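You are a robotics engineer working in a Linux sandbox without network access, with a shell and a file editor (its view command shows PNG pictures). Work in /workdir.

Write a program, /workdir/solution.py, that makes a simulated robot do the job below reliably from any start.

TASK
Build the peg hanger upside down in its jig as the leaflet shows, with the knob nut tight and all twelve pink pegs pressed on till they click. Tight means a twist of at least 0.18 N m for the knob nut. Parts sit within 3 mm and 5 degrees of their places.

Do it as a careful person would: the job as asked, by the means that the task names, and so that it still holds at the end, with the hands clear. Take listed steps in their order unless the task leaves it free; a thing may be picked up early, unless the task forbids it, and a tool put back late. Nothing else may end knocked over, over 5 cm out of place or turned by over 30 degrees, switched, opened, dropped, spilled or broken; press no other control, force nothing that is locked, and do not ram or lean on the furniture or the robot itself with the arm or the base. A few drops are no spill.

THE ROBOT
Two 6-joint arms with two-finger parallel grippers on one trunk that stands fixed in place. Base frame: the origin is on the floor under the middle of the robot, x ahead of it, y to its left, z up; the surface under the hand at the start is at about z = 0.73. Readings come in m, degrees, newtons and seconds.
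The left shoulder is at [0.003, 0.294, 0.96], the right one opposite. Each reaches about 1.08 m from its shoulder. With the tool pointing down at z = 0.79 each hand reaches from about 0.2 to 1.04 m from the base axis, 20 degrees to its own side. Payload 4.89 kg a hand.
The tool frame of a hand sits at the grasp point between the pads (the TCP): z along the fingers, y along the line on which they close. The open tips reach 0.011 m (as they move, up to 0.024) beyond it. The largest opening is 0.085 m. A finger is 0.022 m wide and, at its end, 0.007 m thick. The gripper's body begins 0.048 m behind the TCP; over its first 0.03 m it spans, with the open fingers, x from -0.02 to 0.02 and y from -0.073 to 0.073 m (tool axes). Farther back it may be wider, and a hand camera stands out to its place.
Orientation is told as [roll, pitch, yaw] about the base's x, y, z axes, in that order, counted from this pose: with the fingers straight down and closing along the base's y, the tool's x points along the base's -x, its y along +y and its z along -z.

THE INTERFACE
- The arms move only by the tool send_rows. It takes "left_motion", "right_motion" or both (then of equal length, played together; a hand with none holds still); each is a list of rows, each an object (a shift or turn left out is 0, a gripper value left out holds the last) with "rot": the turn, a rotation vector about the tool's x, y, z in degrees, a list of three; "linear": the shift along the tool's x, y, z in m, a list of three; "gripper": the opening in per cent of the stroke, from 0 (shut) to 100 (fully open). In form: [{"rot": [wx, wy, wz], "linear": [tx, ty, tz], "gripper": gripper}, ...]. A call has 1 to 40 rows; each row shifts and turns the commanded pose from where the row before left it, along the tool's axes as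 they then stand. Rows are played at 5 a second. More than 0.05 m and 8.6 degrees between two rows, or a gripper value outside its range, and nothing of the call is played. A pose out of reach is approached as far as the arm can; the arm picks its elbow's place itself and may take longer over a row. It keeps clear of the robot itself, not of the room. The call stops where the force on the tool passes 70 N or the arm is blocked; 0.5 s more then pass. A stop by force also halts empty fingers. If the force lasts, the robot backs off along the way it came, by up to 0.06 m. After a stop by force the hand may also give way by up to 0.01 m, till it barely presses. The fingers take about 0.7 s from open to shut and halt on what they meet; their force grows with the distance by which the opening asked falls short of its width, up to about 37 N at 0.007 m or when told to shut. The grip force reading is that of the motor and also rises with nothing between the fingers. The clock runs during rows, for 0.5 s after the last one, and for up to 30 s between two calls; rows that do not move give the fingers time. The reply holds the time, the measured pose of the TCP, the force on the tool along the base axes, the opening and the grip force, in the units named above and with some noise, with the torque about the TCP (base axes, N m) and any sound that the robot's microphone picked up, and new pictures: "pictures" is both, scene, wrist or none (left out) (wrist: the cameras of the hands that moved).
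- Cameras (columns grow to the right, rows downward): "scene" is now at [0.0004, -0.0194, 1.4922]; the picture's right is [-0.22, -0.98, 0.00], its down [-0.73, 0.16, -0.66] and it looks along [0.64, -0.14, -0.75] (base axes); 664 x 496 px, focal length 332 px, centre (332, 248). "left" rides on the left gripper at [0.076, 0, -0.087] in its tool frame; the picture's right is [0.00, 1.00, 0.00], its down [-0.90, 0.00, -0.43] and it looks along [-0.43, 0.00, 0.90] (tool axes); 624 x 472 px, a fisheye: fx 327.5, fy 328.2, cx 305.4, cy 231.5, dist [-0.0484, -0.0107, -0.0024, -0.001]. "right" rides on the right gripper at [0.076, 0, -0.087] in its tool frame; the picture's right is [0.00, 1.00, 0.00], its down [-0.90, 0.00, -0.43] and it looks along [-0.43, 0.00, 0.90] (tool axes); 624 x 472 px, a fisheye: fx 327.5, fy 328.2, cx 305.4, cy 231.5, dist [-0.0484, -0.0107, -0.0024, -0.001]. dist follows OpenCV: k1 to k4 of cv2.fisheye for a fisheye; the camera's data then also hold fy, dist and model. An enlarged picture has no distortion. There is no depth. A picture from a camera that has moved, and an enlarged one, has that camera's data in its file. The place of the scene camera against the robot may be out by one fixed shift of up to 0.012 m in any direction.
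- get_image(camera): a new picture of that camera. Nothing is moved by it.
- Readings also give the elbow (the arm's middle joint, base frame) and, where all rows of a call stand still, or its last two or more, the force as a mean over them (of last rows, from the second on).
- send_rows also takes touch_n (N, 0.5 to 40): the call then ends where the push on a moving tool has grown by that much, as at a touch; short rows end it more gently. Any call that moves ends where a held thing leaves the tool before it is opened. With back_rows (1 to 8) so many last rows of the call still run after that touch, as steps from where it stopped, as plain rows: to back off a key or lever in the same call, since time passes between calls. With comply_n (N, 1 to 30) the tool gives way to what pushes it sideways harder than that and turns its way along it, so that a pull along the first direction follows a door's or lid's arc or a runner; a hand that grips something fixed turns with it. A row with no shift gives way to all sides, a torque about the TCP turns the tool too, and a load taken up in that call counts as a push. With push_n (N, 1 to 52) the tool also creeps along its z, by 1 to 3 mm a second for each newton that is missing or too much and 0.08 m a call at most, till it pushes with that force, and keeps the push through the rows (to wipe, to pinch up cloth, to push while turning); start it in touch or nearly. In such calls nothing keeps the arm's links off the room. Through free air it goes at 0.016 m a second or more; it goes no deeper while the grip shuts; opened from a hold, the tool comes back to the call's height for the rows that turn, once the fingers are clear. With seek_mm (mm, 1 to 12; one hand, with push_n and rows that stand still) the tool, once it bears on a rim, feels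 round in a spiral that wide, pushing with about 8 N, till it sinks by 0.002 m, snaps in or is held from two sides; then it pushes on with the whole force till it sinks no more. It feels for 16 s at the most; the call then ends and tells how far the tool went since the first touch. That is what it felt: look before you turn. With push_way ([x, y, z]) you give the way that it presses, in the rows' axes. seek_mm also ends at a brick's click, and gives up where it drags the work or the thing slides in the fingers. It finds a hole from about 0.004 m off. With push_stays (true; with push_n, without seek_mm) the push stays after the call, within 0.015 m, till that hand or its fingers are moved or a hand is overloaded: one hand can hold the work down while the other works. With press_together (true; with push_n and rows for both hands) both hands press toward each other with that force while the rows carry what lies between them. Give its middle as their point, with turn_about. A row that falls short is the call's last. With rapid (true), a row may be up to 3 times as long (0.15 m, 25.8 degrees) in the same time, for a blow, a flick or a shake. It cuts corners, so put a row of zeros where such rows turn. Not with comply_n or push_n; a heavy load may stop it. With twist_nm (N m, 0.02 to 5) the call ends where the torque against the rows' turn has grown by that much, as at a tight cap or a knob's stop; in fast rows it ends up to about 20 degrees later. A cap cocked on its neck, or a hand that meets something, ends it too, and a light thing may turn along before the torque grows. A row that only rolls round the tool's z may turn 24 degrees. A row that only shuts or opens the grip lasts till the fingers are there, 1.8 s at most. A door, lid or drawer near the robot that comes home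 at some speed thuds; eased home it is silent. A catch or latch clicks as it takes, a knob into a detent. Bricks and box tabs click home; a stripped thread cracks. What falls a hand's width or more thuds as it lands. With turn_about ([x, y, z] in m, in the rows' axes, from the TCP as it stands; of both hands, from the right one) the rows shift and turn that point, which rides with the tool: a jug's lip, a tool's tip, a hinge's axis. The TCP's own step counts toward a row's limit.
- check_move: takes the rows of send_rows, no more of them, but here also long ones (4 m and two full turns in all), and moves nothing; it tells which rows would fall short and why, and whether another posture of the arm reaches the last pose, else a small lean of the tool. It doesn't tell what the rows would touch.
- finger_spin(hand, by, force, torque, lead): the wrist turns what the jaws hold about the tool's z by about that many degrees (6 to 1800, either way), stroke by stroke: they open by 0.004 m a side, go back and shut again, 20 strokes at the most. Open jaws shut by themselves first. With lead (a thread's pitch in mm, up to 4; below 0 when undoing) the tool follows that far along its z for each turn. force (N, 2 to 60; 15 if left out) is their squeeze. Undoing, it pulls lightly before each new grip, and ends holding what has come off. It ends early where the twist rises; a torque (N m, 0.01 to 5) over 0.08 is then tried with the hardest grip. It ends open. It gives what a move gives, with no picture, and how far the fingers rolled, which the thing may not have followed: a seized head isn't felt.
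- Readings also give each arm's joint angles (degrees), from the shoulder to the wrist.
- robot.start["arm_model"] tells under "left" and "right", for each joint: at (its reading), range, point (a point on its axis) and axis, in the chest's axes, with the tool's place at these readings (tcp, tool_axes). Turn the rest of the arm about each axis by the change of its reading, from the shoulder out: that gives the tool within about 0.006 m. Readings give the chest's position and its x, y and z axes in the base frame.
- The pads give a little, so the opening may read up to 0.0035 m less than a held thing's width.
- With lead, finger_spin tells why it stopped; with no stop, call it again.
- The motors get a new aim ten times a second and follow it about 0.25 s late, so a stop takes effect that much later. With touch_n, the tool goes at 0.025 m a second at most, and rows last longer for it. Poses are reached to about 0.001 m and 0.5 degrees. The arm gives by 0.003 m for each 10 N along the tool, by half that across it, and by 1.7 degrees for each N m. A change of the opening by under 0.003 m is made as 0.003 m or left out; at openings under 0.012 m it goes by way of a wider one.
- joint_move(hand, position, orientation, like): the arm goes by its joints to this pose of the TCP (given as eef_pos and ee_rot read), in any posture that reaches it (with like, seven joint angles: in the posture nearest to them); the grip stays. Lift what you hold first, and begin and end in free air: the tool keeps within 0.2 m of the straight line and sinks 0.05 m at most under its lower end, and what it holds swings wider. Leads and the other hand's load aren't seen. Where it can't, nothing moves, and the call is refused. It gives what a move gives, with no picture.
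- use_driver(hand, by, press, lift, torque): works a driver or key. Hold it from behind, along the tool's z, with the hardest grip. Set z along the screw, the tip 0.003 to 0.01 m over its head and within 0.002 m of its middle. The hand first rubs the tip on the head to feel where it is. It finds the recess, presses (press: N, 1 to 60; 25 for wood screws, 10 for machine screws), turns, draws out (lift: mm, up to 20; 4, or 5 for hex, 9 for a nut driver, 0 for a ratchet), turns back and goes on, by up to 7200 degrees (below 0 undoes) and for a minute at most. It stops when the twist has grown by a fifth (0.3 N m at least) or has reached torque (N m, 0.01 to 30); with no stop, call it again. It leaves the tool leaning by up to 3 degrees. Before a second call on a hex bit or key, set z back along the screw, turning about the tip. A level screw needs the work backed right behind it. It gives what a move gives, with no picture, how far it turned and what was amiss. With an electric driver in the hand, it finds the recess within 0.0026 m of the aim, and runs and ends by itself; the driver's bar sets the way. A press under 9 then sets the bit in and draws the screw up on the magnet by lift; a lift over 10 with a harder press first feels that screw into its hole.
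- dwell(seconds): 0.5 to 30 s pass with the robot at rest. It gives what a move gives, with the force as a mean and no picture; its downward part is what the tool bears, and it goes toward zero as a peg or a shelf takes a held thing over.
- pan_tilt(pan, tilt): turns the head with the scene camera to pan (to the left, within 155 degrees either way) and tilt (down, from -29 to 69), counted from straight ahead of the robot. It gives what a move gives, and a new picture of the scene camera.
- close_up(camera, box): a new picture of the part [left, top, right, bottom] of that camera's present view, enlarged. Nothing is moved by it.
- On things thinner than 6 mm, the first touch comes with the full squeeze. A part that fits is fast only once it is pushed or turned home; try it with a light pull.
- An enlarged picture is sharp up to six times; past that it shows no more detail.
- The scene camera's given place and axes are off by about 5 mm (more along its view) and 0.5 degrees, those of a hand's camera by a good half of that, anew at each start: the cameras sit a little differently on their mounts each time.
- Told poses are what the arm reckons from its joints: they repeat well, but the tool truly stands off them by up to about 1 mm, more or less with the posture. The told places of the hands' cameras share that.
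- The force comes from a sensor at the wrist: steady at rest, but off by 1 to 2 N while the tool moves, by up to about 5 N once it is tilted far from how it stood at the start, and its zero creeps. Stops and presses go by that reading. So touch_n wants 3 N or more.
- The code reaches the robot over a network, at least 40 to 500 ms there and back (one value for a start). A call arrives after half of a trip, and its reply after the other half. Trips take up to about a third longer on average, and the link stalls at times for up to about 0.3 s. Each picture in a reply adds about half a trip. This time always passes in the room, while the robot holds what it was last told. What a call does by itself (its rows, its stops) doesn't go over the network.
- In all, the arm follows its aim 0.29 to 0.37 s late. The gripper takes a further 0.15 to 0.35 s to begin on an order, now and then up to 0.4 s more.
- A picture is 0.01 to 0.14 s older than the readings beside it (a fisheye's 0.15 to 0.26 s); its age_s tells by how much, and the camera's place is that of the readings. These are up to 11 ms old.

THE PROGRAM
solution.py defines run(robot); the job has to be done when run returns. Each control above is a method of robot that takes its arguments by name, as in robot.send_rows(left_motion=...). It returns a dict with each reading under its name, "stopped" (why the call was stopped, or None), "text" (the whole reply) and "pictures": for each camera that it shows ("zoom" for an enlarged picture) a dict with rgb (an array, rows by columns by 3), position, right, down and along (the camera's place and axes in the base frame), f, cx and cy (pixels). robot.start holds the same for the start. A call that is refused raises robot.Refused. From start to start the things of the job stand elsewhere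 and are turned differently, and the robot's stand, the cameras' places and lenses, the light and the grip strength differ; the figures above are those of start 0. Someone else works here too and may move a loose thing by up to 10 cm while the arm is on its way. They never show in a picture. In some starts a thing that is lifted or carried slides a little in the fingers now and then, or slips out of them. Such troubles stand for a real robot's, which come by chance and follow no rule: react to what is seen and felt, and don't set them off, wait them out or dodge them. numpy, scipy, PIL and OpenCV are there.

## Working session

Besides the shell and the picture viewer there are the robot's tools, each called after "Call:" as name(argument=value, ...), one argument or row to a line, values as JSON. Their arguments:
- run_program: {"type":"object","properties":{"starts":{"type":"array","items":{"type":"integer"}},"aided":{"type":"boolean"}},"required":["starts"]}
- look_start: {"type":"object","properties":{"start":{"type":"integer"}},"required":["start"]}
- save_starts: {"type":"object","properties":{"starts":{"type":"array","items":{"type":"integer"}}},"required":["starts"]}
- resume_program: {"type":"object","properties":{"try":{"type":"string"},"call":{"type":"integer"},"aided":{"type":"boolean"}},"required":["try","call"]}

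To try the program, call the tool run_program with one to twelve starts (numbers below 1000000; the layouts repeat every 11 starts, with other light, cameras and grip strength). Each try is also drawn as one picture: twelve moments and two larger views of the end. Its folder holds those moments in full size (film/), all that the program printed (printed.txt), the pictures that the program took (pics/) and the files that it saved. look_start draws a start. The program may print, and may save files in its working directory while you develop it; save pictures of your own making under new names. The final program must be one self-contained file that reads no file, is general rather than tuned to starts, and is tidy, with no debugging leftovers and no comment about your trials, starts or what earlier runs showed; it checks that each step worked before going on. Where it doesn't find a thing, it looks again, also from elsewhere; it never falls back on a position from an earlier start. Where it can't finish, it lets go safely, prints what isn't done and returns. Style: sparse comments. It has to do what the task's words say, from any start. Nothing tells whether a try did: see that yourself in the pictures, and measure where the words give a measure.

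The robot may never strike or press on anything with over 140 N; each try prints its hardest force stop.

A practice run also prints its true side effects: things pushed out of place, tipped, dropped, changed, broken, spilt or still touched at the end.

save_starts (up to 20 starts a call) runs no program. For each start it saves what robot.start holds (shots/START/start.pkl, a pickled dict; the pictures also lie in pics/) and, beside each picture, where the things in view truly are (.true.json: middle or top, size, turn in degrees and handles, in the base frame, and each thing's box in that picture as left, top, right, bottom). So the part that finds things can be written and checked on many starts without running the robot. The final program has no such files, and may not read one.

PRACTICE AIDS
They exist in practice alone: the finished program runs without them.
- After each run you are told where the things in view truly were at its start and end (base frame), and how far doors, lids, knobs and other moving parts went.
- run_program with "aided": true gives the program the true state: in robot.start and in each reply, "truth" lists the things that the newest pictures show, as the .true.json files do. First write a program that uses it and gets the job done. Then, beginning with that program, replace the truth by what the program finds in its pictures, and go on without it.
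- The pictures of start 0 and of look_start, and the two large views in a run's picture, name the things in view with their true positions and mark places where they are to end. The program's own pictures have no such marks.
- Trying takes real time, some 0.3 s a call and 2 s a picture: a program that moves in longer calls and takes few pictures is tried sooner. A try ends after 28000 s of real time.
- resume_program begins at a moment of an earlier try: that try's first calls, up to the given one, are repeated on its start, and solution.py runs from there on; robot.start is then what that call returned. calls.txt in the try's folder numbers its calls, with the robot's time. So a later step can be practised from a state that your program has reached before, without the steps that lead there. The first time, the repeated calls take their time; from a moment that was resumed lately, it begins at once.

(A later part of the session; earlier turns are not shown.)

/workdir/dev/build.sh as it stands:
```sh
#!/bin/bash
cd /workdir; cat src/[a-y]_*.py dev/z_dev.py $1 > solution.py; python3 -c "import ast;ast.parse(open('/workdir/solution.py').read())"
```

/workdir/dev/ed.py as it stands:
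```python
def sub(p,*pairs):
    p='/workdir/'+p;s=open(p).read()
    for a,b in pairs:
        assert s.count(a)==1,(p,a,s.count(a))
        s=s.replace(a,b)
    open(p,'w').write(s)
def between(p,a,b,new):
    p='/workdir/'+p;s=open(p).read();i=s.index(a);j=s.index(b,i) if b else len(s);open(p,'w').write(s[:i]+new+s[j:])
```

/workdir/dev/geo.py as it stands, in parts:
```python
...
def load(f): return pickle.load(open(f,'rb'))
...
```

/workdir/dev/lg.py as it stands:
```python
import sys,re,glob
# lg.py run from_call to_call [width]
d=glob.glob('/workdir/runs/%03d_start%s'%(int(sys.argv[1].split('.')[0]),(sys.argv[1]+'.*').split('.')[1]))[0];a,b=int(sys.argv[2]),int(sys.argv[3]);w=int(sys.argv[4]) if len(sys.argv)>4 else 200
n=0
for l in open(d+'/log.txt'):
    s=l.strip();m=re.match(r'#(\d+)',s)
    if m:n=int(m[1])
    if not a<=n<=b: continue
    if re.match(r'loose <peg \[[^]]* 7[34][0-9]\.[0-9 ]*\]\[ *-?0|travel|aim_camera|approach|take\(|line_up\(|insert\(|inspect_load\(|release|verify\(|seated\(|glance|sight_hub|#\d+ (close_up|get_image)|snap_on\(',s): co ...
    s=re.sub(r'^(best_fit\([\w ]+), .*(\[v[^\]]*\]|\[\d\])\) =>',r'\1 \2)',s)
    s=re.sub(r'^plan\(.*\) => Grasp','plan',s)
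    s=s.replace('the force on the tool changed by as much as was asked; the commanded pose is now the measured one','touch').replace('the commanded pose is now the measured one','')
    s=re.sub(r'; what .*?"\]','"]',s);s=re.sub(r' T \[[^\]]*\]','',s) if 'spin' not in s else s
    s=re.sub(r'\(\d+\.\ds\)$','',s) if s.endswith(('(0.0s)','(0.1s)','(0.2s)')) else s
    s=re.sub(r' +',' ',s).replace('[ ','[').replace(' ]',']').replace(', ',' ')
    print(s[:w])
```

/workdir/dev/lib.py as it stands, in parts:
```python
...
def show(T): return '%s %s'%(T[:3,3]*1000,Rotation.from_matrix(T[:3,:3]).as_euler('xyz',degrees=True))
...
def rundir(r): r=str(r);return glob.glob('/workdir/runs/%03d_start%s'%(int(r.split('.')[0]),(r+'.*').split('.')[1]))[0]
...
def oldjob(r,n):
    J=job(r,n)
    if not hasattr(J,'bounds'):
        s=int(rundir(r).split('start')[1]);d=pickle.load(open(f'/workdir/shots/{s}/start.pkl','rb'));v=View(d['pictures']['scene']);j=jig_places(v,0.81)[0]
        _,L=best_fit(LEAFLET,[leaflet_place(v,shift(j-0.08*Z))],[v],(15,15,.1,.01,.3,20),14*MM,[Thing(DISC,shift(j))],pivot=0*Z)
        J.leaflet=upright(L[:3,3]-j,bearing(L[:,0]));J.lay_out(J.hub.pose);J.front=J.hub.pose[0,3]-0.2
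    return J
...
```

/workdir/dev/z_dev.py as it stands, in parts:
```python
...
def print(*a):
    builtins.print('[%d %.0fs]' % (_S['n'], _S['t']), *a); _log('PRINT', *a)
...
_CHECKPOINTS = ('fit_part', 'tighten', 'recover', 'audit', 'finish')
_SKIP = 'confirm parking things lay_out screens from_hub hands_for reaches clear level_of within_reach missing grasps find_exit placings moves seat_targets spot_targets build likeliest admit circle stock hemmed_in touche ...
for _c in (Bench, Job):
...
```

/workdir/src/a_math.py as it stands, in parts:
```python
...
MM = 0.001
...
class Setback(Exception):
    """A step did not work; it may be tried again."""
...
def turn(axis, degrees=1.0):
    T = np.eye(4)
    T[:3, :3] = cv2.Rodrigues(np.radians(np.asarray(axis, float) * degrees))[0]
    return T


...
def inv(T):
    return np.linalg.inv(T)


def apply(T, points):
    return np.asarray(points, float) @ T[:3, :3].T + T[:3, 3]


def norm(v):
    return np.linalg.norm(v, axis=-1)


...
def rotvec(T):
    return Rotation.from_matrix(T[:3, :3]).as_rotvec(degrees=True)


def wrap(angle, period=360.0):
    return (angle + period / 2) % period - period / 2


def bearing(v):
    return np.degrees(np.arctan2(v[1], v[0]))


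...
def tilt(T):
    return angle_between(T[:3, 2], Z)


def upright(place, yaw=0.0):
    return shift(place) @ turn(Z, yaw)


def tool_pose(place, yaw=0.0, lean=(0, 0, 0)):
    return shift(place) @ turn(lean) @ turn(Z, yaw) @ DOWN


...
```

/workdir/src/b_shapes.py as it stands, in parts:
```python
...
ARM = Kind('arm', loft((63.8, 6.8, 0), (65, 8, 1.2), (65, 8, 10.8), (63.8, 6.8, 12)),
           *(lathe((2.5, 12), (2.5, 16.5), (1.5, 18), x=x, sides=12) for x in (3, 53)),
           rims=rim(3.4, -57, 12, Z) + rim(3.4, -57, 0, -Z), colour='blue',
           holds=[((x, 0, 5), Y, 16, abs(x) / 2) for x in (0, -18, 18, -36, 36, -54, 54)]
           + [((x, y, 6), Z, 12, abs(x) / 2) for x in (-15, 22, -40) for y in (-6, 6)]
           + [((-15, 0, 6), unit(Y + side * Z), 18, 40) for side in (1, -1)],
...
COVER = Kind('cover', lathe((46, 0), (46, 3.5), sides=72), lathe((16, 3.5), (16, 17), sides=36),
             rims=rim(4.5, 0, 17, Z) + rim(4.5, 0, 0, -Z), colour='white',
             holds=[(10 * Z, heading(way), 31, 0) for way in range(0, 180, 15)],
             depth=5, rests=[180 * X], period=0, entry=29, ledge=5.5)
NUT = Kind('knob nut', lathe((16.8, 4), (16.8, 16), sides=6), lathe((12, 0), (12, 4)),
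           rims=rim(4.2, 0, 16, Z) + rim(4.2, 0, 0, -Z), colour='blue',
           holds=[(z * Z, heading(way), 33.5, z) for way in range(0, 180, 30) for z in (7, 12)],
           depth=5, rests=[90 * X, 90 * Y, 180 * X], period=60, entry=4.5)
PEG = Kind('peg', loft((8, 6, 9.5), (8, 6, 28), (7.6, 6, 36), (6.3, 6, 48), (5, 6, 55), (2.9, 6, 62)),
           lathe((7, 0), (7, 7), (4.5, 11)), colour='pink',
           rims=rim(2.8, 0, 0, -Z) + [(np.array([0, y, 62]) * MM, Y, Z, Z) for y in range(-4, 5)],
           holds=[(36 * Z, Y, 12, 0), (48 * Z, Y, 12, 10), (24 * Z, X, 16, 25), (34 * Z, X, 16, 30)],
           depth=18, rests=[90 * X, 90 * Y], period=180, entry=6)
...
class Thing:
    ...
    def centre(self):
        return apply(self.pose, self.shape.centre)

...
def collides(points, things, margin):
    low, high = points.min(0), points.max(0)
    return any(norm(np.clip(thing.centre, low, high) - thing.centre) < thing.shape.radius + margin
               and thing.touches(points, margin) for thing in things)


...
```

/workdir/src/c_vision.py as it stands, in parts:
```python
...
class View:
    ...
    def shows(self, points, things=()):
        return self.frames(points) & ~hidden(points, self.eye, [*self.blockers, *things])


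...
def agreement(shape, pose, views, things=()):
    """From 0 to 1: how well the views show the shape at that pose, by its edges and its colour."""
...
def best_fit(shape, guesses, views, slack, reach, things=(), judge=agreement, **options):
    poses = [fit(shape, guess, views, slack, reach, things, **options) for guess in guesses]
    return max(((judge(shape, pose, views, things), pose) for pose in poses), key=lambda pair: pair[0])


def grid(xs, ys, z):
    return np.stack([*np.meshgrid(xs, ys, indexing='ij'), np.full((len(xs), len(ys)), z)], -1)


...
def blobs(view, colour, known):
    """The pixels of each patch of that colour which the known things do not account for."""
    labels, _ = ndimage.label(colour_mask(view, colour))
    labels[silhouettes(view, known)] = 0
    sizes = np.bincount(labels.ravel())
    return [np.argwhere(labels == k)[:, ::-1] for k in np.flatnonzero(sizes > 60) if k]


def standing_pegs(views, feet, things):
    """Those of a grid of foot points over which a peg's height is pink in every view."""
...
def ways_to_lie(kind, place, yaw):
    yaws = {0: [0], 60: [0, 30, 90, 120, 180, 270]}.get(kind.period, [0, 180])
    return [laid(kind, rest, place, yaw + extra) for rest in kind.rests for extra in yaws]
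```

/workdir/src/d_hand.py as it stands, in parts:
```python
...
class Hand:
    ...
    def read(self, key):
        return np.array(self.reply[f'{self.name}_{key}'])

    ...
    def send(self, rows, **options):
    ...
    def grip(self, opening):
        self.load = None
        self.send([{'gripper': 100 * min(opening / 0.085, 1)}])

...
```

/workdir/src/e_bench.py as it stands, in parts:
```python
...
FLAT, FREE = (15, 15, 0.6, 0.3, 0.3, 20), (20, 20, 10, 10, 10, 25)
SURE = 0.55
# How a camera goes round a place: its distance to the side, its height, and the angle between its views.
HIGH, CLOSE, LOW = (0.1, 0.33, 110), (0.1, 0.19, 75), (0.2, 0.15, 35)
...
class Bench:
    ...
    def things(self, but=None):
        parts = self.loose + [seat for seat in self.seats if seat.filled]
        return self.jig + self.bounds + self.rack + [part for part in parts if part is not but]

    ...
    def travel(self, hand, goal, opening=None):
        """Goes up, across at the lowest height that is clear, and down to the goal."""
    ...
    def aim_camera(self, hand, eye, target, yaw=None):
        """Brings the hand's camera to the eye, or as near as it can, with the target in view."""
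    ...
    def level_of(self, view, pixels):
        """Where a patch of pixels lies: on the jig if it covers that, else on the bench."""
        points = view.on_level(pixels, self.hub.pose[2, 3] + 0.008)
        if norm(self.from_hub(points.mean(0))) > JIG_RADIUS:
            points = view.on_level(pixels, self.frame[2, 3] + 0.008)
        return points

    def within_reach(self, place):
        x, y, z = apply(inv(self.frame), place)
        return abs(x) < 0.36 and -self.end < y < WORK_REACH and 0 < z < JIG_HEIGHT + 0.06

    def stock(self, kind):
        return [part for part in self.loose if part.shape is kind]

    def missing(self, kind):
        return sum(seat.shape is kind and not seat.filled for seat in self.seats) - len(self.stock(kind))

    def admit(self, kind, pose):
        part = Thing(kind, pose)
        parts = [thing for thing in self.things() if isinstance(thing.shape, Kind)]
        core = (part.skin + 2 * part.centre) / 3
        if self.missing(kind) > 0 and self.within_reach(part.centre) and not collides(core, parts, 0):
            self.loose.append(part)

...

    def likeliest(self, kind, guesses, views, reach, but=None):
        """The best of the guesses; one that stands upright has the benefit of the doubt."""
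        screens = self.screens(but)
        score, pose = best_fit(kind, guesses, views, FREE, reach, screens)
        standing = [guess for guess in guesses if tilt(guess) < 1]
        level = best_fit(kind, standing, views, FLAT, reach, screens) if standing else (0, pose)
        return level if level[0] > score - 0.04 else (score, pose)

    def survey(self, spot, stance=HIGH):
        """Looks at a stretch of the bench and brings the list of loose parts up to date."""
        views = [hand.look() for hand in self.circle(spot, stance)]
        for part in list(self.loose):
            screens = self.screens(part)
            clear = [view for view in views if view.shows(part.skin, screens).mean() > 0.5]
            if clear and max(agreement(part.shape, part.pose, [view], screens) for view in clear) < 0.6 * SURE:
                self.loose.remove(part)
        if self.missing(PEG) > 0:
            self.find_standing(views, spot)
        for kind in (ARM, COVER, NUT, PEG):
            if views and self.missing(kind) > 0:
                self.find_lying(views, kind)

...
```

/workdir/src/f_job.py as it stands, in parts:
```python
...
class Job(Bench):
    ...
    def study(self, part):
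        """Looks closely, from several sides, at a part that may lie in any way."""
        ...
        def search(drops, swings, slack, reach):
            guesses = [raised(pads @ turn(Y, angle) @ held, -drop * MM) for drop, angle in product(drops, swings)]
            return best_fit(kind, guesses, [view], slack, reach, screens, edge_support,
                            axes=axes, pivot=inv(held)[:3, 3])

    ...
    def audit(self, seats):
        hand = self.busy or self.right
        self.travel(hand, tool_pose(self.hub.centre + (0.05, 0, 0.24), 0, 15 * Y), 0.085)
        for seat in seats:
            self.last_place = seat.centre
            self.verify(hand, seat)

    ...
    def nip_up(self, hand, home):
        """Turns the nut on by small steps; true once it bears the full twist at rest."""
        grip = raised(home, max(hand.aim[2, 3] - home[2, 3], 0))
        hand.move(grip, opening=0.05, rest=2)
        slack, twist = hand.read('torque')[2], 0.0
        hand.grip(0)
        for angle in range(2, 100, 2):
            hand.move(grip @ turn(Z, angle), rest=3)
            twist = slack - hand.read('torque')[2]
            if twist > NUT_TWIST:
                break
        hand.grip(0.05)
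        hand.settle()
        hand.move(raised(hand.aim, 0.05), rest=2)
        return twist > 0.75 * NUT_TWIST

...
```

```bash
cd /workdir && cat > /tmp/e.py <<'E'
exec(open('/workdir/dev/ed.py').read())
sub('src/f_job.py',("twist = slack - hand.read('torque')[2]","twist = hand.read('torque')[2] - slack"),("range(2, 100, 2)","range(4, 100, 4)"),
("""        self.travel(hand, tool_pose(self.hub.centre + (0.05, 0, 0.24), 0, 15 * Y), 0.085)
""","""        self.aim_camera(hand, self.hub.centre + (-0.03, 0, 0.33), self.hub.centre)
"""))
between('src/e_bench.py',"    def admit(self","    def likeliest",'''    def witnesses(self, part, views):
        screens = self.screens(part)
        return [view for view in views if view.shows(part.skin, screens).mean() > 0.35
                and norm((view.eye - part.centre)[:2]) < SIGHT + 0.05]

    def admit(self, kind, pose, views):
        part = Thing(kind, pose)
        core = (part.skin + 2 * part.centre) / 3
        if (self.missing(kind) > 0 and self.within_reach(part.centre) and len(self.witnesses(part, views)) > 1
                and not collides(core, self.screens() + self.bounds[-1:], 0)):
            self.loose.append(part)

    def find_standing(self, views, spot):
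        span = np.arange(-0.22, 0.22, 2 * MM)
        for foot in standing_pegs(views, grid(span, span, 0) + (*spot[:2], self.frame[2, 3]), self.jig[:1]):
            guesses = [upright(foot + 6 * MM * Z, yaw) for yaw in (90, 45, 0, -45)]
            score, pose = best_fit(PEG, guesses, views, (5, 5, 6, 0.03, 0.03, 20), 5 * MM, self.screens())
            if score > 0.7 * SURE:
                self.admit(PEG, pose, views)

    def find_lying(self, views, kind, spot):
        found, tried = [], []
        for view in views:
            known = [thing for thing in self.things() + [self.hub] if thing.shape.colour == kind.colour]
            for pixels in blobs(view, kind.colour, known):
                points = self.level_of(view, pixels)
                place = points.mean(0) - 0.008 * Z
                spread, axes = np.linalg.eigh(np.cov(points[:, :2].T))
                if (self.within_reach(points.mean(0)) and norm((place - spot)[:2]) < SIGHT
                        and 0.22 < np.sqrt(spread[1]) / kind.radius < 0.8
                        and all(norm(place - other) > 5 * MM for other in tried)):
                    tried.append(place)
                    along = np.append(axes[:, 1], 0)
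                    unseen = kind.radius - np.ptp(points @ along) / 2
                    guesses = [pose for slide in ((0, unseen, -unseen) if unseen > 8 * MM else (0,))
                               for pose in ways_to_lie(kind, place + slide * along, bearing(along))]
                    found.append(self.likeliest(kind, guesses, views, 14 * MM))
        for score, pose in sorted(found, key=lambda pair: -pair[0]):
            if score > SURE:
                self.admit(kind, pose, views)

''')
between('src/e_bench.py',"        for part in list(self.loose):","        if self.missing(PEG) > 0:",'''        for part in list(self.loose):
            near = self.witnesses(part, views)
            if near and max(agreement(part.shape, part.pose, [view], self.screens(part)) for view in near) < 0.8 * SURE:
                self.loose.remove(part)
''')
sub('src/e_bench.py',("self.find_lying(views, kind)","self.find_lying(views, kind, spot)"),("SURE = 0.55\n","SURE, SIGHT = 0.55, 0.27\n"))
sub('dev/z_dev.py',("circle stock","circle witnesses stock"))
E
python3 /tmp/e.py
cat > dev/sv.py <<'E'
# replays the two first surveys of runs offline
exec(open('/workdir/dev/lib.py').read())
import re
for r in sys.argv[1:]:
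    J=oldjob(r,60);J.loose=[];J.rack=[]
    for s in J.seats: s.filled=False
    t=time.time();L=open(rundir(r)+'/log.txt').read()
    ns=[int(n) for n in re.findall(r'#(\d+) get_image',L)[:6]]
    for k,side in enumerate((-1,1)):
        V=[view(r,n) for n in ns[3*k:3*k+3]]
        class H:
            def __init__(s,v): s.look=lambda:v
        J.circle=lambda *a:[H(v) for v in V]
        J.survey(apply(J.frame,(0.02,0.27*side,0)))
        if k==0: sc=[max(agreement(p.shape,p.pose,[v],J.screens(p)) for v in V) for p in J.loose]
    pegs=J.stock(PEG)
    err=np.array([apply(inv(J.hub.pose@turn(Z,-bearing(J.hub.pose[:,0]))),p.pose[:3,3]) for p in pegs])*1000
    err[:,0]=wrap(err[:,0]+20,70);err[:,1]=wrap(err[:,1]+203,46);err[:,2]+=70
    print(r,[len(J.stock(k)) for k in(ARM,COVER,NUT,PEG)],'min single %.2f'%min(sc),'peg err',abs(err).max(0),'yaw',max(abs(wrap(bearing(p.pose[:,0])-90,180)) for p in pegs).round(),'tilt',max(tilt(p.pose) for p in J.loose).round(1),'%.0fs'%(time.time()-t),flush=True)
E
timeout 570 python3 dev/sv.py 16.8 16.4 16.5 16.6 16.9 16.10 15.1 15.2 15.3 15.7
```

```text
16.8 [6, 1, 1, 12] min single 0.76 peg err [1.18 1.35 2.62] yaw 14.0 tilt 0.6 38s
16.4 [6, 1, 1, 12] min single 0.84 peg err [0.56 0.46 1.06] yaw 2.0 tilt 0.6 69s
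16.5 [6, 1, 1, 12] min single 0.81 peg err [0.87 0.53 1.04] yaw 6.0 tilt 0.6 46s
16.6 [6, 1, 1, 12] min single 0.83 peg err [0.65 0.82 1.97] yaw 5.0 tilt 0.6 43s
16.9 [6, 1, 1, 12] min single 0.84 peg err [0.49 0.57 1.19] yaw 5.0 tilt 0.6 42s
16.10 [6, 1, 1, 12] min single 0.81 peg err [1.41 2.57 1.5 ] yaw 39.0 tilt 5.9 72s
15.1 [6, 1, 1, 12] min single 0.85 peg err [0.56 0.39 1.04] yaw 2.0 tilt 173.5 46s
15.2 [6, 1, 1, 12] min single 0.82 peg err [0.41 0.95 2.04] yaw 8.0 tilt 0.8 48s
15.3 [6, 1, 1, 12] min single 0.81 peg err [2.05 2.73 2.34] yaw 41.0 tilt 6.2 43s
15.7 [6, 1, 1, 12] min single 0.82 peg err [0.98 0.98 2.2 ] yaw 5.0 tilt 0.8 47s
```

```bash
cd /workdir && grep -h "study\|  *best_fit(.*v[0-9]*, v[0-9]*, v" runs/015_start1/log.txt | grep -A3 "study(" | sed 's/  */ /g; s/(\([a-z ]*\), .*=>/ \1/' | cut -c1-150; grep -c "study(" runs/01[56]*/log.txt | tr '\n' ' '; cat > /tmp/a.py <<'E'
import sys;sys.argv=['','15.1']
exec(open('/workdir/dev/sv.py').read())
for p in J.loose:
    if tilt(p.pose)>3: print(p.shape.name,show(p.pose))
V=[view(r,n) for n in ns[:3]];p=J.stock(NUT)[0]
print(show(p.pose))
for g in ways_to_lie(NUT,np.r_[p.centre[:2],J.frame[2,3]],0):
    s,P=best_fit(NUT,[g],V,FREE,14*MM);print('%.0f %.3f'%(tilt(g),s),show(P))
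E
python3 /tmp/a.py
```

```text
 study(<arm [700.7 49.4 741.1][-173.5 0. 20.7]>)
 best_fit arm [0.927, [701.7 50.1 728.3][-1.8 -0.2 20.7]] (2.4s)
 best_fit arm [0.9323, [701.5 50.3 728.2][-0.1 -0.1 20.8]] (0.5s)
 study => 0.9323 (3.2s)
runs/015_start1/log.txt:1 runs/015_start2/log.txt:0 runs/015_start3/log.txt:1 runs/015_start4/log.txt:0 runs/015_start6/log.txt:0 runs/015_start7/log.txt:0 runs/016_start10/log.txt:0 runs/016_start4/log.txt:1 runs/016_start5/log.txt:0 runs/016_start6/log.txt:0 runs/016_start8/log.txt:0 runs/016_start9/log.txt:0 15.1 [6, 1, 1, 12] min single 0.85 peg err [0.56 0.39 1.04] yaw 2.0 tilt 173.5 44s
arm [700.71  49.42 741.08] [-173.53    0.01   20.72]
[ 434.38 -489.58  728.85] [  0.14  -0.04 113.85]
0 0.880 [ 433.92 -489.37  729.05] [ 0.27  2.6  -6.77]
0 0.881 [ 433.89 -489.37  729.05] [ 2.42  1.07 53.07]
0 0.881 [ 433.89 -489.37  729.05] [  2.13  -1.56 113.02]
0 0.880 [ 433.92 -489.37  729.05] [  2.12  -1.54 113.2 ]
0 0.880 [ 433.92 -489.37  729.05] [ -0.27  -2.6  173.23]
0 0.881 [ 433.89 -489.37  729.05] [ -2.13   1.56 -66.98]
90 0.710 [ 434.18 -481.62  746.83] [130.45  -6.81  -7.78]
90 0.709 [ 432.02 -481.93  747.47] [131.2  -10.62   2.32]
90 0.673 [ 422.7  -490.91  735.33] [72.04 -2.47 92.77]
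90 0.721 [ 427.11 -494.75  737.7 ] [ 64.01   9.91 127.47]
90 0.714 [ 429.61 -496.47  737.39] [ 60.61 -10.9  151.78]
90 0.677 [ 441.95 -487.21  746.91] [117.91  -4.19 -78.66]
90 0.715 [ 430.09 -498.34  735.06] [ 7.53 64.9  74.17]
90 0.638 [ 441.92 -495.55  750.16] [168.71  59.07 -59.72]
90 0.698 [ 441.44 -490.21  742.17] [176.58  60.34  -7.83]
90 0.681 [ 440.31 -483.22  743.31] [-161.05   64.72   63.55]
90 0.670 [ 438.6  -481.94  744.77] [-171.77   61.9    68.08]
90 0.740 [ 423.9  -488.55  732.93] [ -3.91  65.58 -10.96]
180 0.769 [ 434.95 -489.38  748.8 ] [178.17   3.98  -7.5 ]
180 0.767 [ 434.94 -489.44  748.84] [-177.25    3.09   52.86]
180 0.767 [ 434.94 -489.44  748.84] [-175.95   -0.83  112.75]
180 0.769 [ 434.95 -489.38  748.8 ] [-175.64   -0.41  112.54]
180 0.769 [ 434.95 -489.38  748.8 ] [-178.17   -3.98  172.5 ]
180 0.767 [ 434.94 -489.44  748.84] [175.95   0.83 -67.25]
```

```bash
cd /workdir && grep -h -B3 "left the tool" runs/01[456]*/log.txt | sed 's/  */ /g' | cut -c1-260; echo; grep -h "load <" runs/01[56]*/log.txt | python3 -c "
import sys,re,numpy as np
np.set_printoptions(precision=1,suppress=True,linewidth=200)
D={}
for l in sys.stdin:
    k=re.search(r'<([a-z ]+) \[',l)[1];m=re.search(r'moved \[(.*?)\]\[(.*?)\]',l);e=re.search(r'TRUE err \[(.*?)\]',l)
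    D.setdefault(k,[]).append([float(x) for x in (m[1]+' '+m[2]+' '+(e[1] if e else 'nan nan nan')).split()])
for k,v in D.items():
    v=np.array(v);print(k,len(v),'mean',np.nanmean(v,0),'\n  sd',np.nanstd(v,0),'\n  max',np.nanmax(abs(v),0))
"
```

```text
 #114 l 1 t 282.6 [0.6289, 0.0392, 0.8083] [-0.3, 9.9, 7.4] F [0.1, 0.2, 0.2] T [-0.02, -0.01, 0.0] w 0.034 0.1 
 #115 l 7 {'touch_n': 6} t 285.8 [0.6292, 0.0398, 0.7562] [-0.4, 9.9, 7.4] F [-0.1, 0.5, 0.1] T [-0.08, -0.04, 0.01] w 0.034 0.1 
 #116 l 1 t 287.4 [0.6291, 0.0398, 0.7562] [-0.3, 9.9, 7.4] F [-0.14, 0.5, 0.23] T [-0.06, -0.04, 0.01] w 0.0158 37.3 
 #117 l 3 t 288.9 [0.6291, 0.0396, 0.7777] [-0.4, 9.9, 7.4] F [0.0, 0.4, -0.4] T [-0.07, 0.0, -0.03] w 0.0 29.4 STOP ['stopped in row 3 (left hand): the held thing left the tool; the commanded pose is now the measured one'] 
--
 insert(left, <arm [ 593.5 -182.4 809.5][ 0. 0. -29.9]>, [ 593.5 -182.4 809.5][ 0. 0. -29.9])
 line_up(left, <arm [ 593.5 -182.4 809.5][ 0. 0. -29.9]>, [0. 0. 0.][0. 0. 0.])
 travel(left, [ 593.2 -182.2 862.5][-180. 0.4 150.1])
 #61 l 14 t 180.2 [0.629, 0.0601, 0.8635] [-0.1, -0.2, -5.0] F [-0.2, 0.5, 0.0] T [-0.06, -0.02, 0.01] w 0.0 30.1 STOP ['stopped in row 5 (left hand): the held thing left the tool; the commanded pose is now the measured one'] 

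arm 70 mean [ 0.6  0.1 -1.2  0.  -0.4  0.  -0.2  0.1 -1.5] 
  sd [0.3 0.2 0.6 0.1 0.3 0.1 0.6 0.6 0.6] 
  max [1.5 0.5 3.1 0.1 1.  0.5 1.7 1.5 3.4]
cover 9 mean [ 0.  -0.1 -0.2 -0.   0.1  0.  -0.2  0.  -0.3] 
  sd [0.1 0.2 0.2 0.2 0.2 0.  0.5 0.5 0.6] 
  max [0.2 0.5 0.4 0.3 0.3 0.  1.4 0.8 1.5]
knob nut 9 mean [ 0.   0.1 -0.7 -0.7 -0.2  0.  -0.3  0.2 -0.5] 
  sd [0.2 0.1 0.2 0.4 1.2 0.1 0.5 0.2 0.6] 
  max [0.4 0.3 1.1 1.2 1.7 0.2 0.9 0.6 1.3]
peg 48 mean [-0.   0.  -0.3  0.   0.   0.  -0.1  0.2 -1.1] 
  sd [0.3 0.1 0.5 0.1 0.4 0.1 0.5 0.5 1. ] 
  max [1.3 0.3 1.5 0.3 1.4 0.1 0.9 1.3 3.2]
```

```bash
cd /workdir && cat > /tmp/e.py <<'E'
exec(open('/workdir/dev/ed.py').read())
sub('src/e_bench.py',("        found, tried = [], []\n","        found = []\n"),
("""                if (self.within_reach(points.mean(0)) and norm((place - spot)[:2]) < SIGHT
                        and 0.22 < np.sqrt(spread[1]) / kind.radius < 0.8
                        and all(norm(place - other) > 5 * MM for other in tried)):
                    tried.append(place)
""","""                fresh = all(score < 0.8 or norm(apply(pose, kind.centre) - points.mean(0)) > 0.01
                            for score, pose in found)
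                if (fresh and self.within_reach(points.mean(0)) and norm((place - spot)[:2]) < SIGHT
                        and 0.22 < np.sqrt(spread[1]) / kind.radius < 0.8):
"""))
E
python3 /tmp/e.py
cat > dev/x_drop.py <<'E'
_follow = Hand.follow
_seize = Job.seize
_D = dict(rng=None, rows=None, p=dict(arm=0.3, cover=0.5, peg=0.3), last=False, most=16)
def _seize2(self, grasp):
    _seize(self, grasp)
    if _D['rng'] is None: _D['rng'] = np.random.default_rng(int(abs(self.left.lens['f']) * 1000) + _D.get('seed', 0))
    doomed = grasp.seat is not None and not _D['last'] and _D['rng'].random() < _D['p'].get(grasp.part.shape.name, 0.6)
    _D['rows'] = int(_D['rng'].integers(1, _D['most'])) if doomed else None
    if grasp.seat is not None: _D['last'] = doomed
def _follow2(self, poses, opening=None, **options):
    if options: _D['rows'] = None
    if self.load and _D['rows'] is not None:
        if _D['rows'] >= len(poses): _D['rows'] -= len(poses)
        else:
            k, _D['rows'] = _D['rows'], None
            batch = poses[:k + 2]
            steps = [inv(a) @ b for a, b in zip([self.aim] + batch, batch)]
            rows = [{'linear': step[:3, 3].tolist(), 'rot': rotvec(step).tolist()} for step in steps]
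            rows[k]['gripper'] = 100 * (self.width + 0.012) / 0.085
            kind, self.load, self.aim = self.load.shape, None, batch[-1]
            self.send(rows); self.grip(0)
            raise Setback(f'INJECTED drop of {kind.name} at {np.round(self.pose[:3, 3] * 1000)}')
    return _follow(self, poses, opening, **options)
Job.seize, Hand.follow = _seize2, _follow2
E
dev/build.sh dev/x_drop.py
```

```text
(no output)
```

Call:
run_program(
  starts=[8,9,10,11,16,15],
  aided=true,
)

```text
start 8: the program ran to its end; ended at 1059 s after 315 calls; force stops 0; side effects: none; picture: runs/017_start8/film.png
truly, at the start (base frame, m): hanger arm middle [0.381, 0.047, 0.739], turned 11.0 degrees; hanger arm middle [0.386, 0.141, 0.739], turned 6.0 degrees; hanger arm middle [0.466, 0.231, 0.739], turned -2.0 degrees; hanger arm middle [0.653, 0.064, 0.739], turned 19.0 degrees; hanger arm middle [0.599, 0.144, 0.739], turned 12.0 degrees; hanger arm middle [0.631, 0.197, 0.739], turned 2.0 degrees; hub cover middle [0.392, -0.357, 0.738], turned -86.0 degrees; knob nut middle [0.386, -0.491, 0.738], turned -87.0 degrees; hanger peg middle [0.5, -0.343, 0.771], turned -90.0 degrees; hanger peg middle [0.5, -0.389, 0.771], turned -90.0 degrees; hanger peg middle [0.5, -0.435, 0.771], turned -90.0 degrees; hanger peg middle [0.5, -0.481, 0.771], turned -90.0 degrees; hanger peg middle [0.57, -0.343, 0.771], turned -90.0 degrees; hanger peg middle [0.57, -0.389, 0.771], turned -90.0 degrees; hanger peg middle [0.57, -0.435, 0.771], turned -90.0 degrees; hanger peg middle [0.57, -0.481, 0.771], turned -90.0 degrees
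truly, at the end (base frame, m): hanger arm middle [0.594, -0.183, 0.819], turned -30.0 degrees; hanger arm middle [0.594, -0.098, 0.819], turned 30.0 degrees; hanger arm middle [0.52, -0.056, 0.819], turned 90.0 degrees; hanger arm middle [0.52, -0.225, 0.819], turned -90.0 degrees; hanger arm middle [0.447, -0.183, 0.819], turned -150.0 degrees; hanger arm middle [0.447, -0.098, 0.819], turned 150.0 degrees; hub cover middle [0.52, -0.14, 0.83], turned -39.0 degrees; knob nut middle [0.386, -0.491, 0.738], turned -87.0 degrees; hanger peg middle [0.5, -0.343, 0.771], turned -90.0 degrees; hanger peg middle [0.5, -0.389, 0.771], turned -90.0 degrees; hanger peg middle [0.5, -0.435, 0.771], turned -90.0 degrees; hanger peg middle [0.5, -0.481, 0.771], turned -90.0 degrees; hanger peg middle [0.57, -0.343, 0.771], turned -90.0 degrees; hanger peg middle [0.57, -0.389, 0.771], turned -90.0 degrees; hanger peg middle [0.57, -0.435, 0.771], turned -90.0 degrees; hanger peg middle [0.57, -0.481, 0.771], turned -90.0 degrees
[135 286s] Trying again: INJECTED drop of cover at [ 520. -139.  896.].
[149 321s] Trying again: no way was found to take the cover.
[162 377s] Trying again: no way was found to take the cover.
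[176 437s] Trying again: no way was found to take the cover.
[190 497s] Trying again: no way was found to take the cover.
[204 557s] Trying again: no way was found to take the cover.
[216 604s] Trying again: no way was found to take the cover.
[230 665s] Trying again: no way was found to take the cover.
[244 725s] Trying again: no way was found to take the cover.
[258 785s] Trying again: no way was found to take the cover.
[272 845s] Trying again: no way was found to take the cover.
[286 905s] Trying again: no way was found to take the cover.
[300 965s] Trying again: no way was found to take the cover.
[314 1025s] Trying again: no way was found to take the cover.
[314 1025s] Not finished: too many tries with the cover failed. Left to do: fit 1 x cover, fit 1 x knob nut, fit 12 x peg, tighten the knob nut.
[315 1059s] end, cpu 4173

start 9: the program ran to its end; ended at 969 s after 268 calls; force stops 0; side effects: none; picture: runs/017_start9/film.png
truly, at the start (base frame, m): hanger arm middle [0.411, 0.06, 0.739], turned -9.0 degrees; hanger arm middle [0.404, 0.135, 0.739], turned 21.0 degrees; hanger arm middle [0.537, 0.234, 0.739], turned 6.0 degrees; hanger arm middle [0.581, 0.065, 0.739], turned 5.0 degrees; hanger arm middle [0.611, 0.117, 0.739], turned 7.0 degrees; hanger arm middle [0.641, 0.169, 0.739], turned -5.0 degrees; hub cover middle [0.412, -0.319, 0.738], turned -92.0 degrees; knob nut middle [0.43, -0.425, 0.738], turned -67.0 degrees; hanger peg middle [0.5, -0.343, 0.771], turned -90.0 degrees; hanger peg middle [0.5, -0.389, 0.771], turned -90.0 degrees; hanger peg middle [0.5, -0.435, 0.771], turned -90.0 degrees; hanger peg middle [0.5, -0.481, 0.771], turned -90.0 degrees; hanger peg middle [0.57, -0.343, 0.771], turned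 -90.0 degrees; hanger peg middle [0.57, -0.389, 0.771], turned -90.0 degrees; hanger peg middle [0.57, -0.435, 0.771], turned -90.0 degrees; hanger peg middle [0.57, -0.481, 0.771], turned -90.0 degrees
truly, at the end (base frame, m): hanger arm middle [0.594, -0.183, 0.819], turned -30.0 degrees; hanger arm middle [0.593, -0.098, 0.819], turned 30.0 degrees; hanger arm middle [0.446, -0.097, 0.819], turned 150.0 degrees; hanger arm middle [0.52, -0.055, 0.819], turned 90.0 degrees; hanger arm middle [0.52, -0.225, 0.819], turned -90.0 degrees; hanger arm middle [0.446, -0.182, 0.819], turned -150.0 degrees; hub cover middle [0.52, -0.14, 0.83], turned -81.0 degrees; knob nut middle [0.43, -0.425, 0.738], turned -67.0 degrees; hanger peg middle [0.5, -0.343, 0.771], turned -90.0 degrees; hanger peg middle [0.5, -0.389, 0.771], turned -90.0 degrees; hanger peg middle [0.5, -0.435, 0.771], turned -90.0 degrees; hanger peg middle [0.5, -0.481, 0.771], turned -90.0 degrees; hanger peg middle [0.57, -0.343, 0.771], turned -90.0 degrees; hanger peg middle [0.57, -0.389, 0.771], turned -90.0 degrees; hanger peg middle [0.57, -0.435, 0.771], turned -90.0 degrees; hanger peg middle [0.57, -0.481, 0.771], turned -90.0 degrees
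[136 352s] Trying again: INJECTED drop of cover at [ 520. -140.  895.].
[151 403s] Trying again: no way was found to take the cover.
[165 468s] Trying again: no way was found to take the cover.
[177 519s] Trying again: no way was found to take the cover.
[189 567s] Trying again: no way was found to take the cover.
[190 603s] Trying again: the left hand has no clear way.
[197 616s] Trying again: no way was found to take the cover.
[209 667s] Trying again: no way was found to take the cover.
[221 715s] Trying again: no way was found to take the cover.
[222 751s] Trying again: the left hand has no clear way.
[229 764s] Trying again: no way was found to take the cover.
[241 815s] Trying again: no way was found to take the cover.
[255 882s] Trying again: no way was found to take the cover.
[267 933s] Trying again: no way was found to take the cover.
[267 933s] Not finished: too many tries with the cover failed. Left to do: fit 1 x cover, fit 1 x knob nut, fit 12 x peg, tighten the knob nut.
[268 968s] end, cpu 3573

start 10: the program ran to its end; ended at 1207 s after 326 calls; force stops 0; side effects: none; picture: runs/017_start10/film.png
truly, at the start (base frame, m): hanger arm middle [0.417, 0.035, 0.739], turned -11.0 degrees; hanger arm middle [0.401, 0.113, 0.739], turned 20.0 degrees; hanger arm middle [0.419, 0.213, 0.739], turned -3.0 degrees; hanger arm middle [0.663, 0.038, 0.739], turned -21.0 degrees; hanger arm middle [0.632, 0.13, 0.739], turned 22.0 degrees; hanger arm middle [0.587, 0.218, 0.739], turned 29.0 degrees; hub cover middle [0.384, -0.388, 0.738], turned -79.0 degrees; knob nut middle [0.442, -0.495, 0.738], turned -62.0 degrees; hanger peg middle [0.5, -0.343, 0.771], turned -90.0 degrees; hanger peg middle [0.5, -0.389, 0.771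], turned -90.0 degrees; hanger peg middle [0.5, -0.435, 0.771], turned -90.0 degrees; hanger peg middle [0.5, -0.481, 0.771], turned -90.0 degrees; hanger peg middle [0.57, -0.343, 0.771], turned -90.0 degrees; hanger peg middle [0.57, -0.389, 0.771], turned -90.0 degrees; hanger peg middle [0.57, -0.435, 0.771], turned -90.0 degrees; hanger peg middle [0.57, -0.481, 0.771], turned -90.0 degrees
truly, at the end (base frame, m): hanger arm middle [0.52, -0.055, 0.819], turned 90.0 degrees; hanger arm middle [0.594, -0.183, 0.819], turned -30.0 degrees; hanger arm middle [0.593, -0.098, 0.819], turned 30.0 degrees; hanger arm middle [0.52, -0.225, 0.819], turned -90.0 degrees; hanger arm middle [0.446, -0.183, 0.819], turned -150.0 degrees; hanger arm middle [0.447, -0.097, 0.819], turned 150.0 degrees; hub cover middle [0.52, -0.14, 0.83], turned -68.0 degrees; knob nut middle [0.442, -0.495, 0.738], turned -62.0 degrees; hanger peg middle [0.5, -0.343, 0.771], turned -90.0 degrees; hanger peg middle [0.5, -0.389, 0.771], turned -90.0 degrees; hanger peg middle [0.5, -0.435, 0.771], turned -90.0 degrees; hanger peg middle [0.5, -0.481, 0.771], turned -90.0 degrees; hanger peg middle [0.57, -0.343, 0.771], turned -90.0 degrees; hanger peg middle [0.57, -0.389, 0.771], turned -90.0 degrees; hanger peg middle [0.57, -0.435, 0.771], turned -90.0 degrees; hanger peg middle [0.57, -0.481, 0.771], turned -90.0 degrees
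[134 334s] Trying again: the cover was not gripped.
[148 381s] Trying again: INJECTED drop of cover at [ 520. -140.  896.].
[186 542s] Trying again: no way was found to take the cover.
[200 607s] Trying again: no way was found to take the cover.
[213 666s] Trying again: no way was found to take the cover.
[226 723s] Trying again: no way was found to take the cover.
[240 788s] Trying again: no way was found to take the cover.
[252 842s] Trying again: no way was found to take the cover.
[264 895s] Trying again: no way was found to take the cover.
[276 948s] Trying again: no way was found to take the cover.
[288 1003s] Trying again: no way was found to take the cover.
[301 1062s] Trying again: no way was found to take the cover.
[313 1115s] Trying again: no way was found to take the cover.
[325 1169s] Trying again: no way was found to take the cover.
[325 1169s] Not finished: too many tries with the cover failed. Left to do: fit 1 x cover, fit 1 x knob nut, fit 12 x peg, tighten the knob nut.
[326 1207s] end, cpu 3870

start 11: the program ran to its end; ended at 955 s after 439 calls; force stops 0; side effects: none; picture: runs/017_start11/film.png
truly, at the start (base frame, m): hanger arm middle [0.394, 0.041, 0.739], turned -21.0 degrees; hanger arm middle [0.423, 0.141, 0.739], turned -8.0 degrees; hanger arm middle [0.435, 0.232, 0.739], turned 15.0 degrees; hanger arm middle [0.573, 0.032, 0.739], turned 8.0 degrees; hanger arm middle [0.686, 0.133, 0.739], turned 23.0 degrees; hanger arm middle [0.641, 0.224, 0.739], turned 19.0 degrees; hub cover middle [0.371, -0.33, 0.738], turned -73.0 degrees; knob nut middle [0.374, -0.518, 0.738], turned -118.0 degrees; hanger peg middle [0.5, -0.343, 0.771], turned -90.0 degrees; hanger peg middle [0.5, -0.389, 0.771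], turned -90.0 degrees; hanger peg middle [0.5, -0.435, 0.771], turned -90.0 degrees; hanger peg middle [0.5, -0.481, 0.771], turned -90.0 degrees; hanger peg middle [0.57, -0.343, 0.771], turned -90.0 degrees; hanger peg middle [0.57, -0.389, 0.771], turned -90.0 degrees; hanger peg middle [0.57, -0.435, 0.771], turned -90.0 degrees; hanger peg middle [0.57, -0.481, 0.771], turned -90.0 degrees
truly, at the end (base frame, m): hanger arm middle [0.594, -0.182, 0.819], turned -30.0 degrees; hanger arm middle [0.52, -0.225, 0.819], turned -90.0 degrees; hanger arm middle [0.594, -0.098, 0.819], turned 30.0 degrees; hanger arm middle [0.687, 0.137, 0.738], turned -29.0 degrees; hanger arm middle [0.446, -0.183, 0.819], turned -150.0 degrees; hanger arm middle [0.447, -0.098, 0.819], turned 150.0 degrees; hub cover middle [0.371, -0.33, 0.738], turned -73.0 degrees; knob nut middle [0.374, -0.518, 0.738], turned -118.0 degrees; hanger peg middle [0.5, -0.343, 0.771], turned -90.0 degrees; hanger peg middle [0.5, -0.389, 0.771], turned -90.0 degrees; hanger peg middle [0.5, -0.435, 0.771], turned -90.0 degrees; hanger peg middle [0.5, -0.481, 0.771], turned -90.0 degrees; hanger peg middle [0.57, -0.343, 0.771], turned -90.0 degrees; hanger peg middle [0.57, -0.389, 0.771], turned -90.0 degrees; hanger peg middle [0.57, -0.435, 0.771], turned -90.0 degrees; hanger peg middle [0.57, -0.481, 0.771], turned -90.0 degrees
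[111 257s] Trying again: the arm does not sit in its place.
[156 357s] Trying again: INJECTED drop of arm at [520. -56. 862.].
[278 612s] Trying again: the arm was not gripped.
[438 950s] Not finished: too many tries with the arm failed. Left to do: fit 1 x arm, fit 1 x cover, fit 1 x knob nut, fit 12 x peg, tighten the knob nut.
[439 955s] end, cpu 137

start 16: the program ran to its end; ended at 1135 s after 347 calls; force stops 0; side effects: none; picture: runs/017_start16/film.png
truly, at the start (base frame, m): hanger arm middle [0.398, 0.006, 0.739], turned 14.0 degrees; hanger arm middle [0.422, 0.081, 0.739], turned -5.0 degrees; hanger arm middle [0.403, 0.166, 0.739], turned -31.0 degrees; hanger arm middle [0.659, 0.045, 0.739], turned 24.0 degrees; hanger arm middle [0.685, 0.133, 0.739], turned -1.0 degrees; hanger arm middle [0.569, 0.202, 0.739], turned -9.0 degrees; hub cover middle [0.386, -0.36, 0.738], turned -97.0 degrees; knob nut middle [0.396, -0.451, 0.738], turned -82.0 degrees; hanger peg middle [0.5, -0.343, 0.771], turned -90.0 degrees; hanger peg middle [0.5, -0.389, 0.771], turned -90.0 degrees; hanger peg middle [0.5, -0.435, 0.771], turned -90.0 degrees; hanger peg middle [0.5, -0.481, 0.771], turned -90.0 degrees; hanger peg middle [0.57, -0.343, 0.771], turned -90.0 degrees; hanger peg middle [0.57, -0.389, 0.771], turned -90.0 degrees; hanger peg middle [0.57, -0.435, 0.771], turned -90.0 degrees; hanger peg middle [0.57, -0.481, 0.771], turned -90.0 degrees
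truly, at the end (base frame, m): hanger arm middle [0.519, -0.054, 0.819], turned 90.0 degrees; hanger arm middle [0.594, -0.182, 0.819], turned -30.0 degrees; hanger arm middle [0.594, -0.098, 0.819], turned 30.0 degrees; hanger arm middle [0.52, -0.225, 0.819], turned -90.0 degrees; hanger arm middle [0.446, -0.183, 0.819], turned -150.0 degrees; hanger arm middle [0.446, -0.098, 0.819], turned 150.0 degrees; hub cover middle [0.519, -0.14, 0.83], turned -68.0 degrees; knob nut middle [0.396, -0.451, 0.738], turned -82.0 degrees; hanger peg middle [0.5, -0.343, 0.771], turned -90.0 degrees; hanger peg middle [0.5, -0.389, 0.771], turned -90.0 degrees; hanger peg middle [0.5, -0.435, 0.771], turned -90.0 degrees; hanger peg middle [0.5, -0.481, 0.771], turned -90.0 degrees; hanger peg middle [0.57, -0.343, 0.771], turned -90.0 degrees; hanger peg middle [0.57, -0.389, 0.771], turned -90.0 degrees; hanger peg middle [0.57, -0.435, 0.771], turned -90.0 degrees; hanger peg middle [0.57, -0.481, 0.771], turned -90.0 degrees
[138 353s] Trying again: INJECTED drop of cover at [ 521. -140.  896.].
[178 500s] Trying again: no way was found to take the cover.
[192 535s] Trying again: no way was found to take the cover.
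[206 570s] Trying again: no way was found to take the cover.
[220 605s] Trying again: no way was found to take the cover.
[234 640s] Trying again: no way was found to take the cover.
[248 674s] Trying again: no way was found to take the cover.
[262 735s] Trying again: no way was found to take the cover.
[276 796s] Trying again: no way was found to take the cover.
[290 857s] Trying again: no way was found to take the cover.
[304 918s] Trying again: no way was found to take the cover.
[318 978s] Trying again: no way was found to take the cover.
[332 1039s] Trying again: no way was found to take the cover.
[346 1100s] Trying again: no way was found to take the cover.
[346 1100s] Not finished: too many tries with the cover failed. Left to do: fit 1 x cover, fit 1 x knob nut, fit 12 x peg, tighten the knob nut.
[347 1135s] end, cpu 2790

start 15: the program ran to its end; ended at 1248 s after 341 calls; force stops 0; side effects: none; picture: runs/017_start15/film.png
truly, at the start (base frame, m): hanger arm middle [0.563, -0.023, 0.739], turned 0.0 degrees; hanger arm middle [0.463, 0.051, 0.739], turned 5.0 degrees; hanger arm middle [0.452, 0.184, 0.739], turned 1.0 degrees; hanger arm middle [0.727, 0.0, 0.739], turned 1.0 degrees; hanger arm middle [0.64, 0.064, 0.739], turned -5.0 degrees; hanger arm middle [0.609, 0.187, 0.739], turned 8.0 degrees; hub cover middle [0.452, -0.374, 0.738], turned -84.0 degrees; knob nut middle [0.441, -0.516, 0.738], turned -58.0 degrees; hanger peg middle [0.55, -0.393, 0.771], turned -90.0 degrees; hanger peg middle [0.55, -0.439, 0.771], turned -90.0 degrees; hanger peg middle [0.55, -0.485, 0.771], turned -90.0 degrees; hanger peg middle [0.55, -0.531, 0.771], turned -90.0 degrees; hanger peg middle [0.62, -0.393, 0.771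], turned -90.0 degrees; hanger peg middle [0.62, -0.439, 0.771], turned -90.0 degrees; hanger peg middle [0.62, -0.485, 0.771], turned -90.0 degrees; hanger peg middle [0.62, -0.531, 0.771], turned -90.0 degrees
truly, at the end (base frame, m): hanger arm middle [0.497, -0.148, 0.819], turned 150.0 degrees; hanger arm middle [0.644, -0.233, 0.819], turned -30.0 degrees; hanger arm middle [0.571, -0.105, 0.819], turned 90.0 degrees; hanger arm middle [0.571, -0.275, 0.819], turned -90.0 degrees; hanger arm middle [0.497, -0.233, 0.819], turned -150.0 degrees; hanger arm middle [0.644, -0.148, 0.819], turned 30.0 degrees; hub cover middle [0.571, -0.191, 0.83], turned -68.0 degrees; knob nut middle [0.441, -0.516, 0.738], turned -58.0 degrees; hanger peg middle [0.55, -0.393, 0.771], turned -90.0 degrees; hanger peg middle [0.55, -0.439, 0.771], turned -90.0 degrees; hanger peg middle [0.55, -0.485, 0.771], turned -90.0 degrees; hanger peg middle [0.55, -0.531, 0.771], turned -90.0 degrees; hanger peg middle [0.62, -0.393, 0.771], turned -90.0 degrees; hanger peg middle [0.62, -0.439, 0.771], turned -90.0 degrees; hanger peg middle [0.62, -0.485, 0.771], turned -90.0 degrees; hanger peg middle [0.62, -0.531, 0.771], turned -90.0 degrees
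[149 353s] Trying again: INJECTED drop of cover at [ 570. -190.  896.].
[162 398s] Trying again: no way was found to take the cover.
[176 462s] Trying again: no way was found to take the cover.
[191 532s] Trying again: no way was found to take the cover.
[206 600s] Trying again: no way was found to take the cover.
[221 669s] Trying again: no way was found to take the cover.
[236 738s] Trying again: no way was found to take the cover.
[251 807s] Trying again: no way was found to take the cover.
[266 876s] Trying again: no way was found to take the cover.
[281 944s] Trying again: no way was found to take the cover.
[296 1013s] Trying again: no way was found to take the cover.
[311 1082s] Trying again: no way was found to take the cover.
[326 1150s] Trying again: no way was found to take the cover.
[340 1214s] Trying again: no way was found to take the cover.
[340 1214s] Not finished: too many tries with the cover failed. Left to do: fit 1 x cover, fit 1 x knob nut, fit 12 x peg, tighten the knob nut.
[341 1248s] end, cpu 3932
```

```bash
cd /workdir; python3 dev/lg.py 17.11 94 111 200 | grep -v "loose\|^choose\|^fit_part\|^seize" | head -50
```

```text
#94 l 14 t 218.9 [0.6396 0.2245 0.8178] [-0.4 0.0 18.9] F [0.19 0.23 -0.18] w 0.034 0.2
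best_fit(arm [v95]) [0.9372 [641. 224.3 730.][-0.2 0.4 19.]] 
plan(left <arm [641. 224.3 730.][-0.2 0.4 19.]> tool [641. 224.4 755.4][-0.2 0. 19.] lean 0 open 0.034 aside [0. 0. 22.] -> seat [446.5 -97.4 809.5][0. 0. 150.]) 
#96 l 1 t 220.3 [0.6401 0.2244 0.8074] [-0.4 0.0 18.9] F [-0.3 0.0 0.2] w 0.034 0.1
#97 l 7 {'touch_n': 6} t 223.3 [0.6407 0.2241 0.7557] [-0.4 0.0 18.9] F [0.1 0.1 0.3] w 0.034 0.0
#98 l 1 t 224.9 [0.6406 0.224 0.7557] [0.0 -0.3 19.4] F [0.05 0.38 0.24] w 0.016 32.5
#99 l 3 t 226.3 [0.6404 0.224 0.7778] [0.0 -0.3 19.4] F [-0.2 0.4 -0.9] w 0.016 33.1
#100 l 34 t 233.9 [0.4472 -0.0986 0.8621] [0.2 -0.8 150.1] F [0.16 0.65 -0.57] w 0.016 33.0
best_fit(arm [v101]) [0.8777 [446.7 -98.1 834.8][0.2 -0.7 150.2]] (0.5s)
load <arm [-0.5 -0. 27.3][180. -0.1 179.9]> moved [0.5 -0. -1.5][-0. -0.6 0.1] TRUE err [-0.2 -0.2 -1.2] tilt 1/0.7
line_up => [447. -97.8 836.7][180. 0.1 -30.1] (0.6s)
#102 l 2 t 235.8 [0.4472 -0.0986 0.856] [0.1 -0.3 150.2] F [0.1 0.6 -0.3] w 0.016 33.0
#103 l 12 {'touch_n': 5} t 238.2 [0.4476 -0.0988 0.8462] [0.1 0.2 150.2] F [0.2 0.4 0.0] w 0.016 32.9 STOP ["stopped in row 9 (left hand): the force on the tool changed by as much as was asked; the co
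#104 l 12 {'push_n': 8 'push_way': [-0.0 -0.0 1.0] 'seek_mm': 3} t 247.1 [0.4393 -0.0933 0.8406] [-0.2 4.2 150.5] F [-0.95 1.17 6.97] w 0.016 32.6 ['the left tool went since the first touch: [-0.0078 
#105 l 1 t 248.9 [0.4391 -0.093 0.8405] [-0.2 4.2 150.4] F [0.55 0.01 0.07] w 0.026 0.0
#106 l 5 t 250.7 [0.4396 -0.0921 0.8868] [-0.1 3.7 150.9] F [-0.06 0.27 -0.74] w 0.026 0.1
examine(left <arm [446.5 -97.4 809.5][0. 0. 150.]>)
best_fit(arm [v107]) [0.618 [447.1 -97.3 814.5][-0. 2.9 150.3]] 
#108 l 8 t 253.4 [0.3427 -0.1077 0.9162] [-20.4 13.6 144.7] F [1.88 0.01 -0.21] w 0.026 0.0
best_fit(arm [v107 v109]) [0.685 [444.1 -95.4 815.2][-1.1 4.6 150.4]] 
#110 l 13 t 257.1 [0.3954 -0.0281 0.9262] [19.5 3.6 -178.9] F [-0.5 -0.46 -1.58] w 0.026 0.1
best_fit(arm [v107 v109 v111]) [0.6767 [444.7 -95.8 815.4][-0.4 5. 150.4]] 
examine => [444.7 -95.8 815.4][-0.4 5. 150.4] (0.6s)
off [2.4 -0.5 5.9][-0.4 5. 0.4] TRUE err [4. -2.5 0.3] tilt 5/5.0
! verify Setback('the arm does not sit in its place')
! fit_part Setback('the arm does not sit in its place')
PRINT Trying again: the arm does not sit in its place.
recover(arm)
let_go(left)
survey([395.7 -28. 729.5])
```

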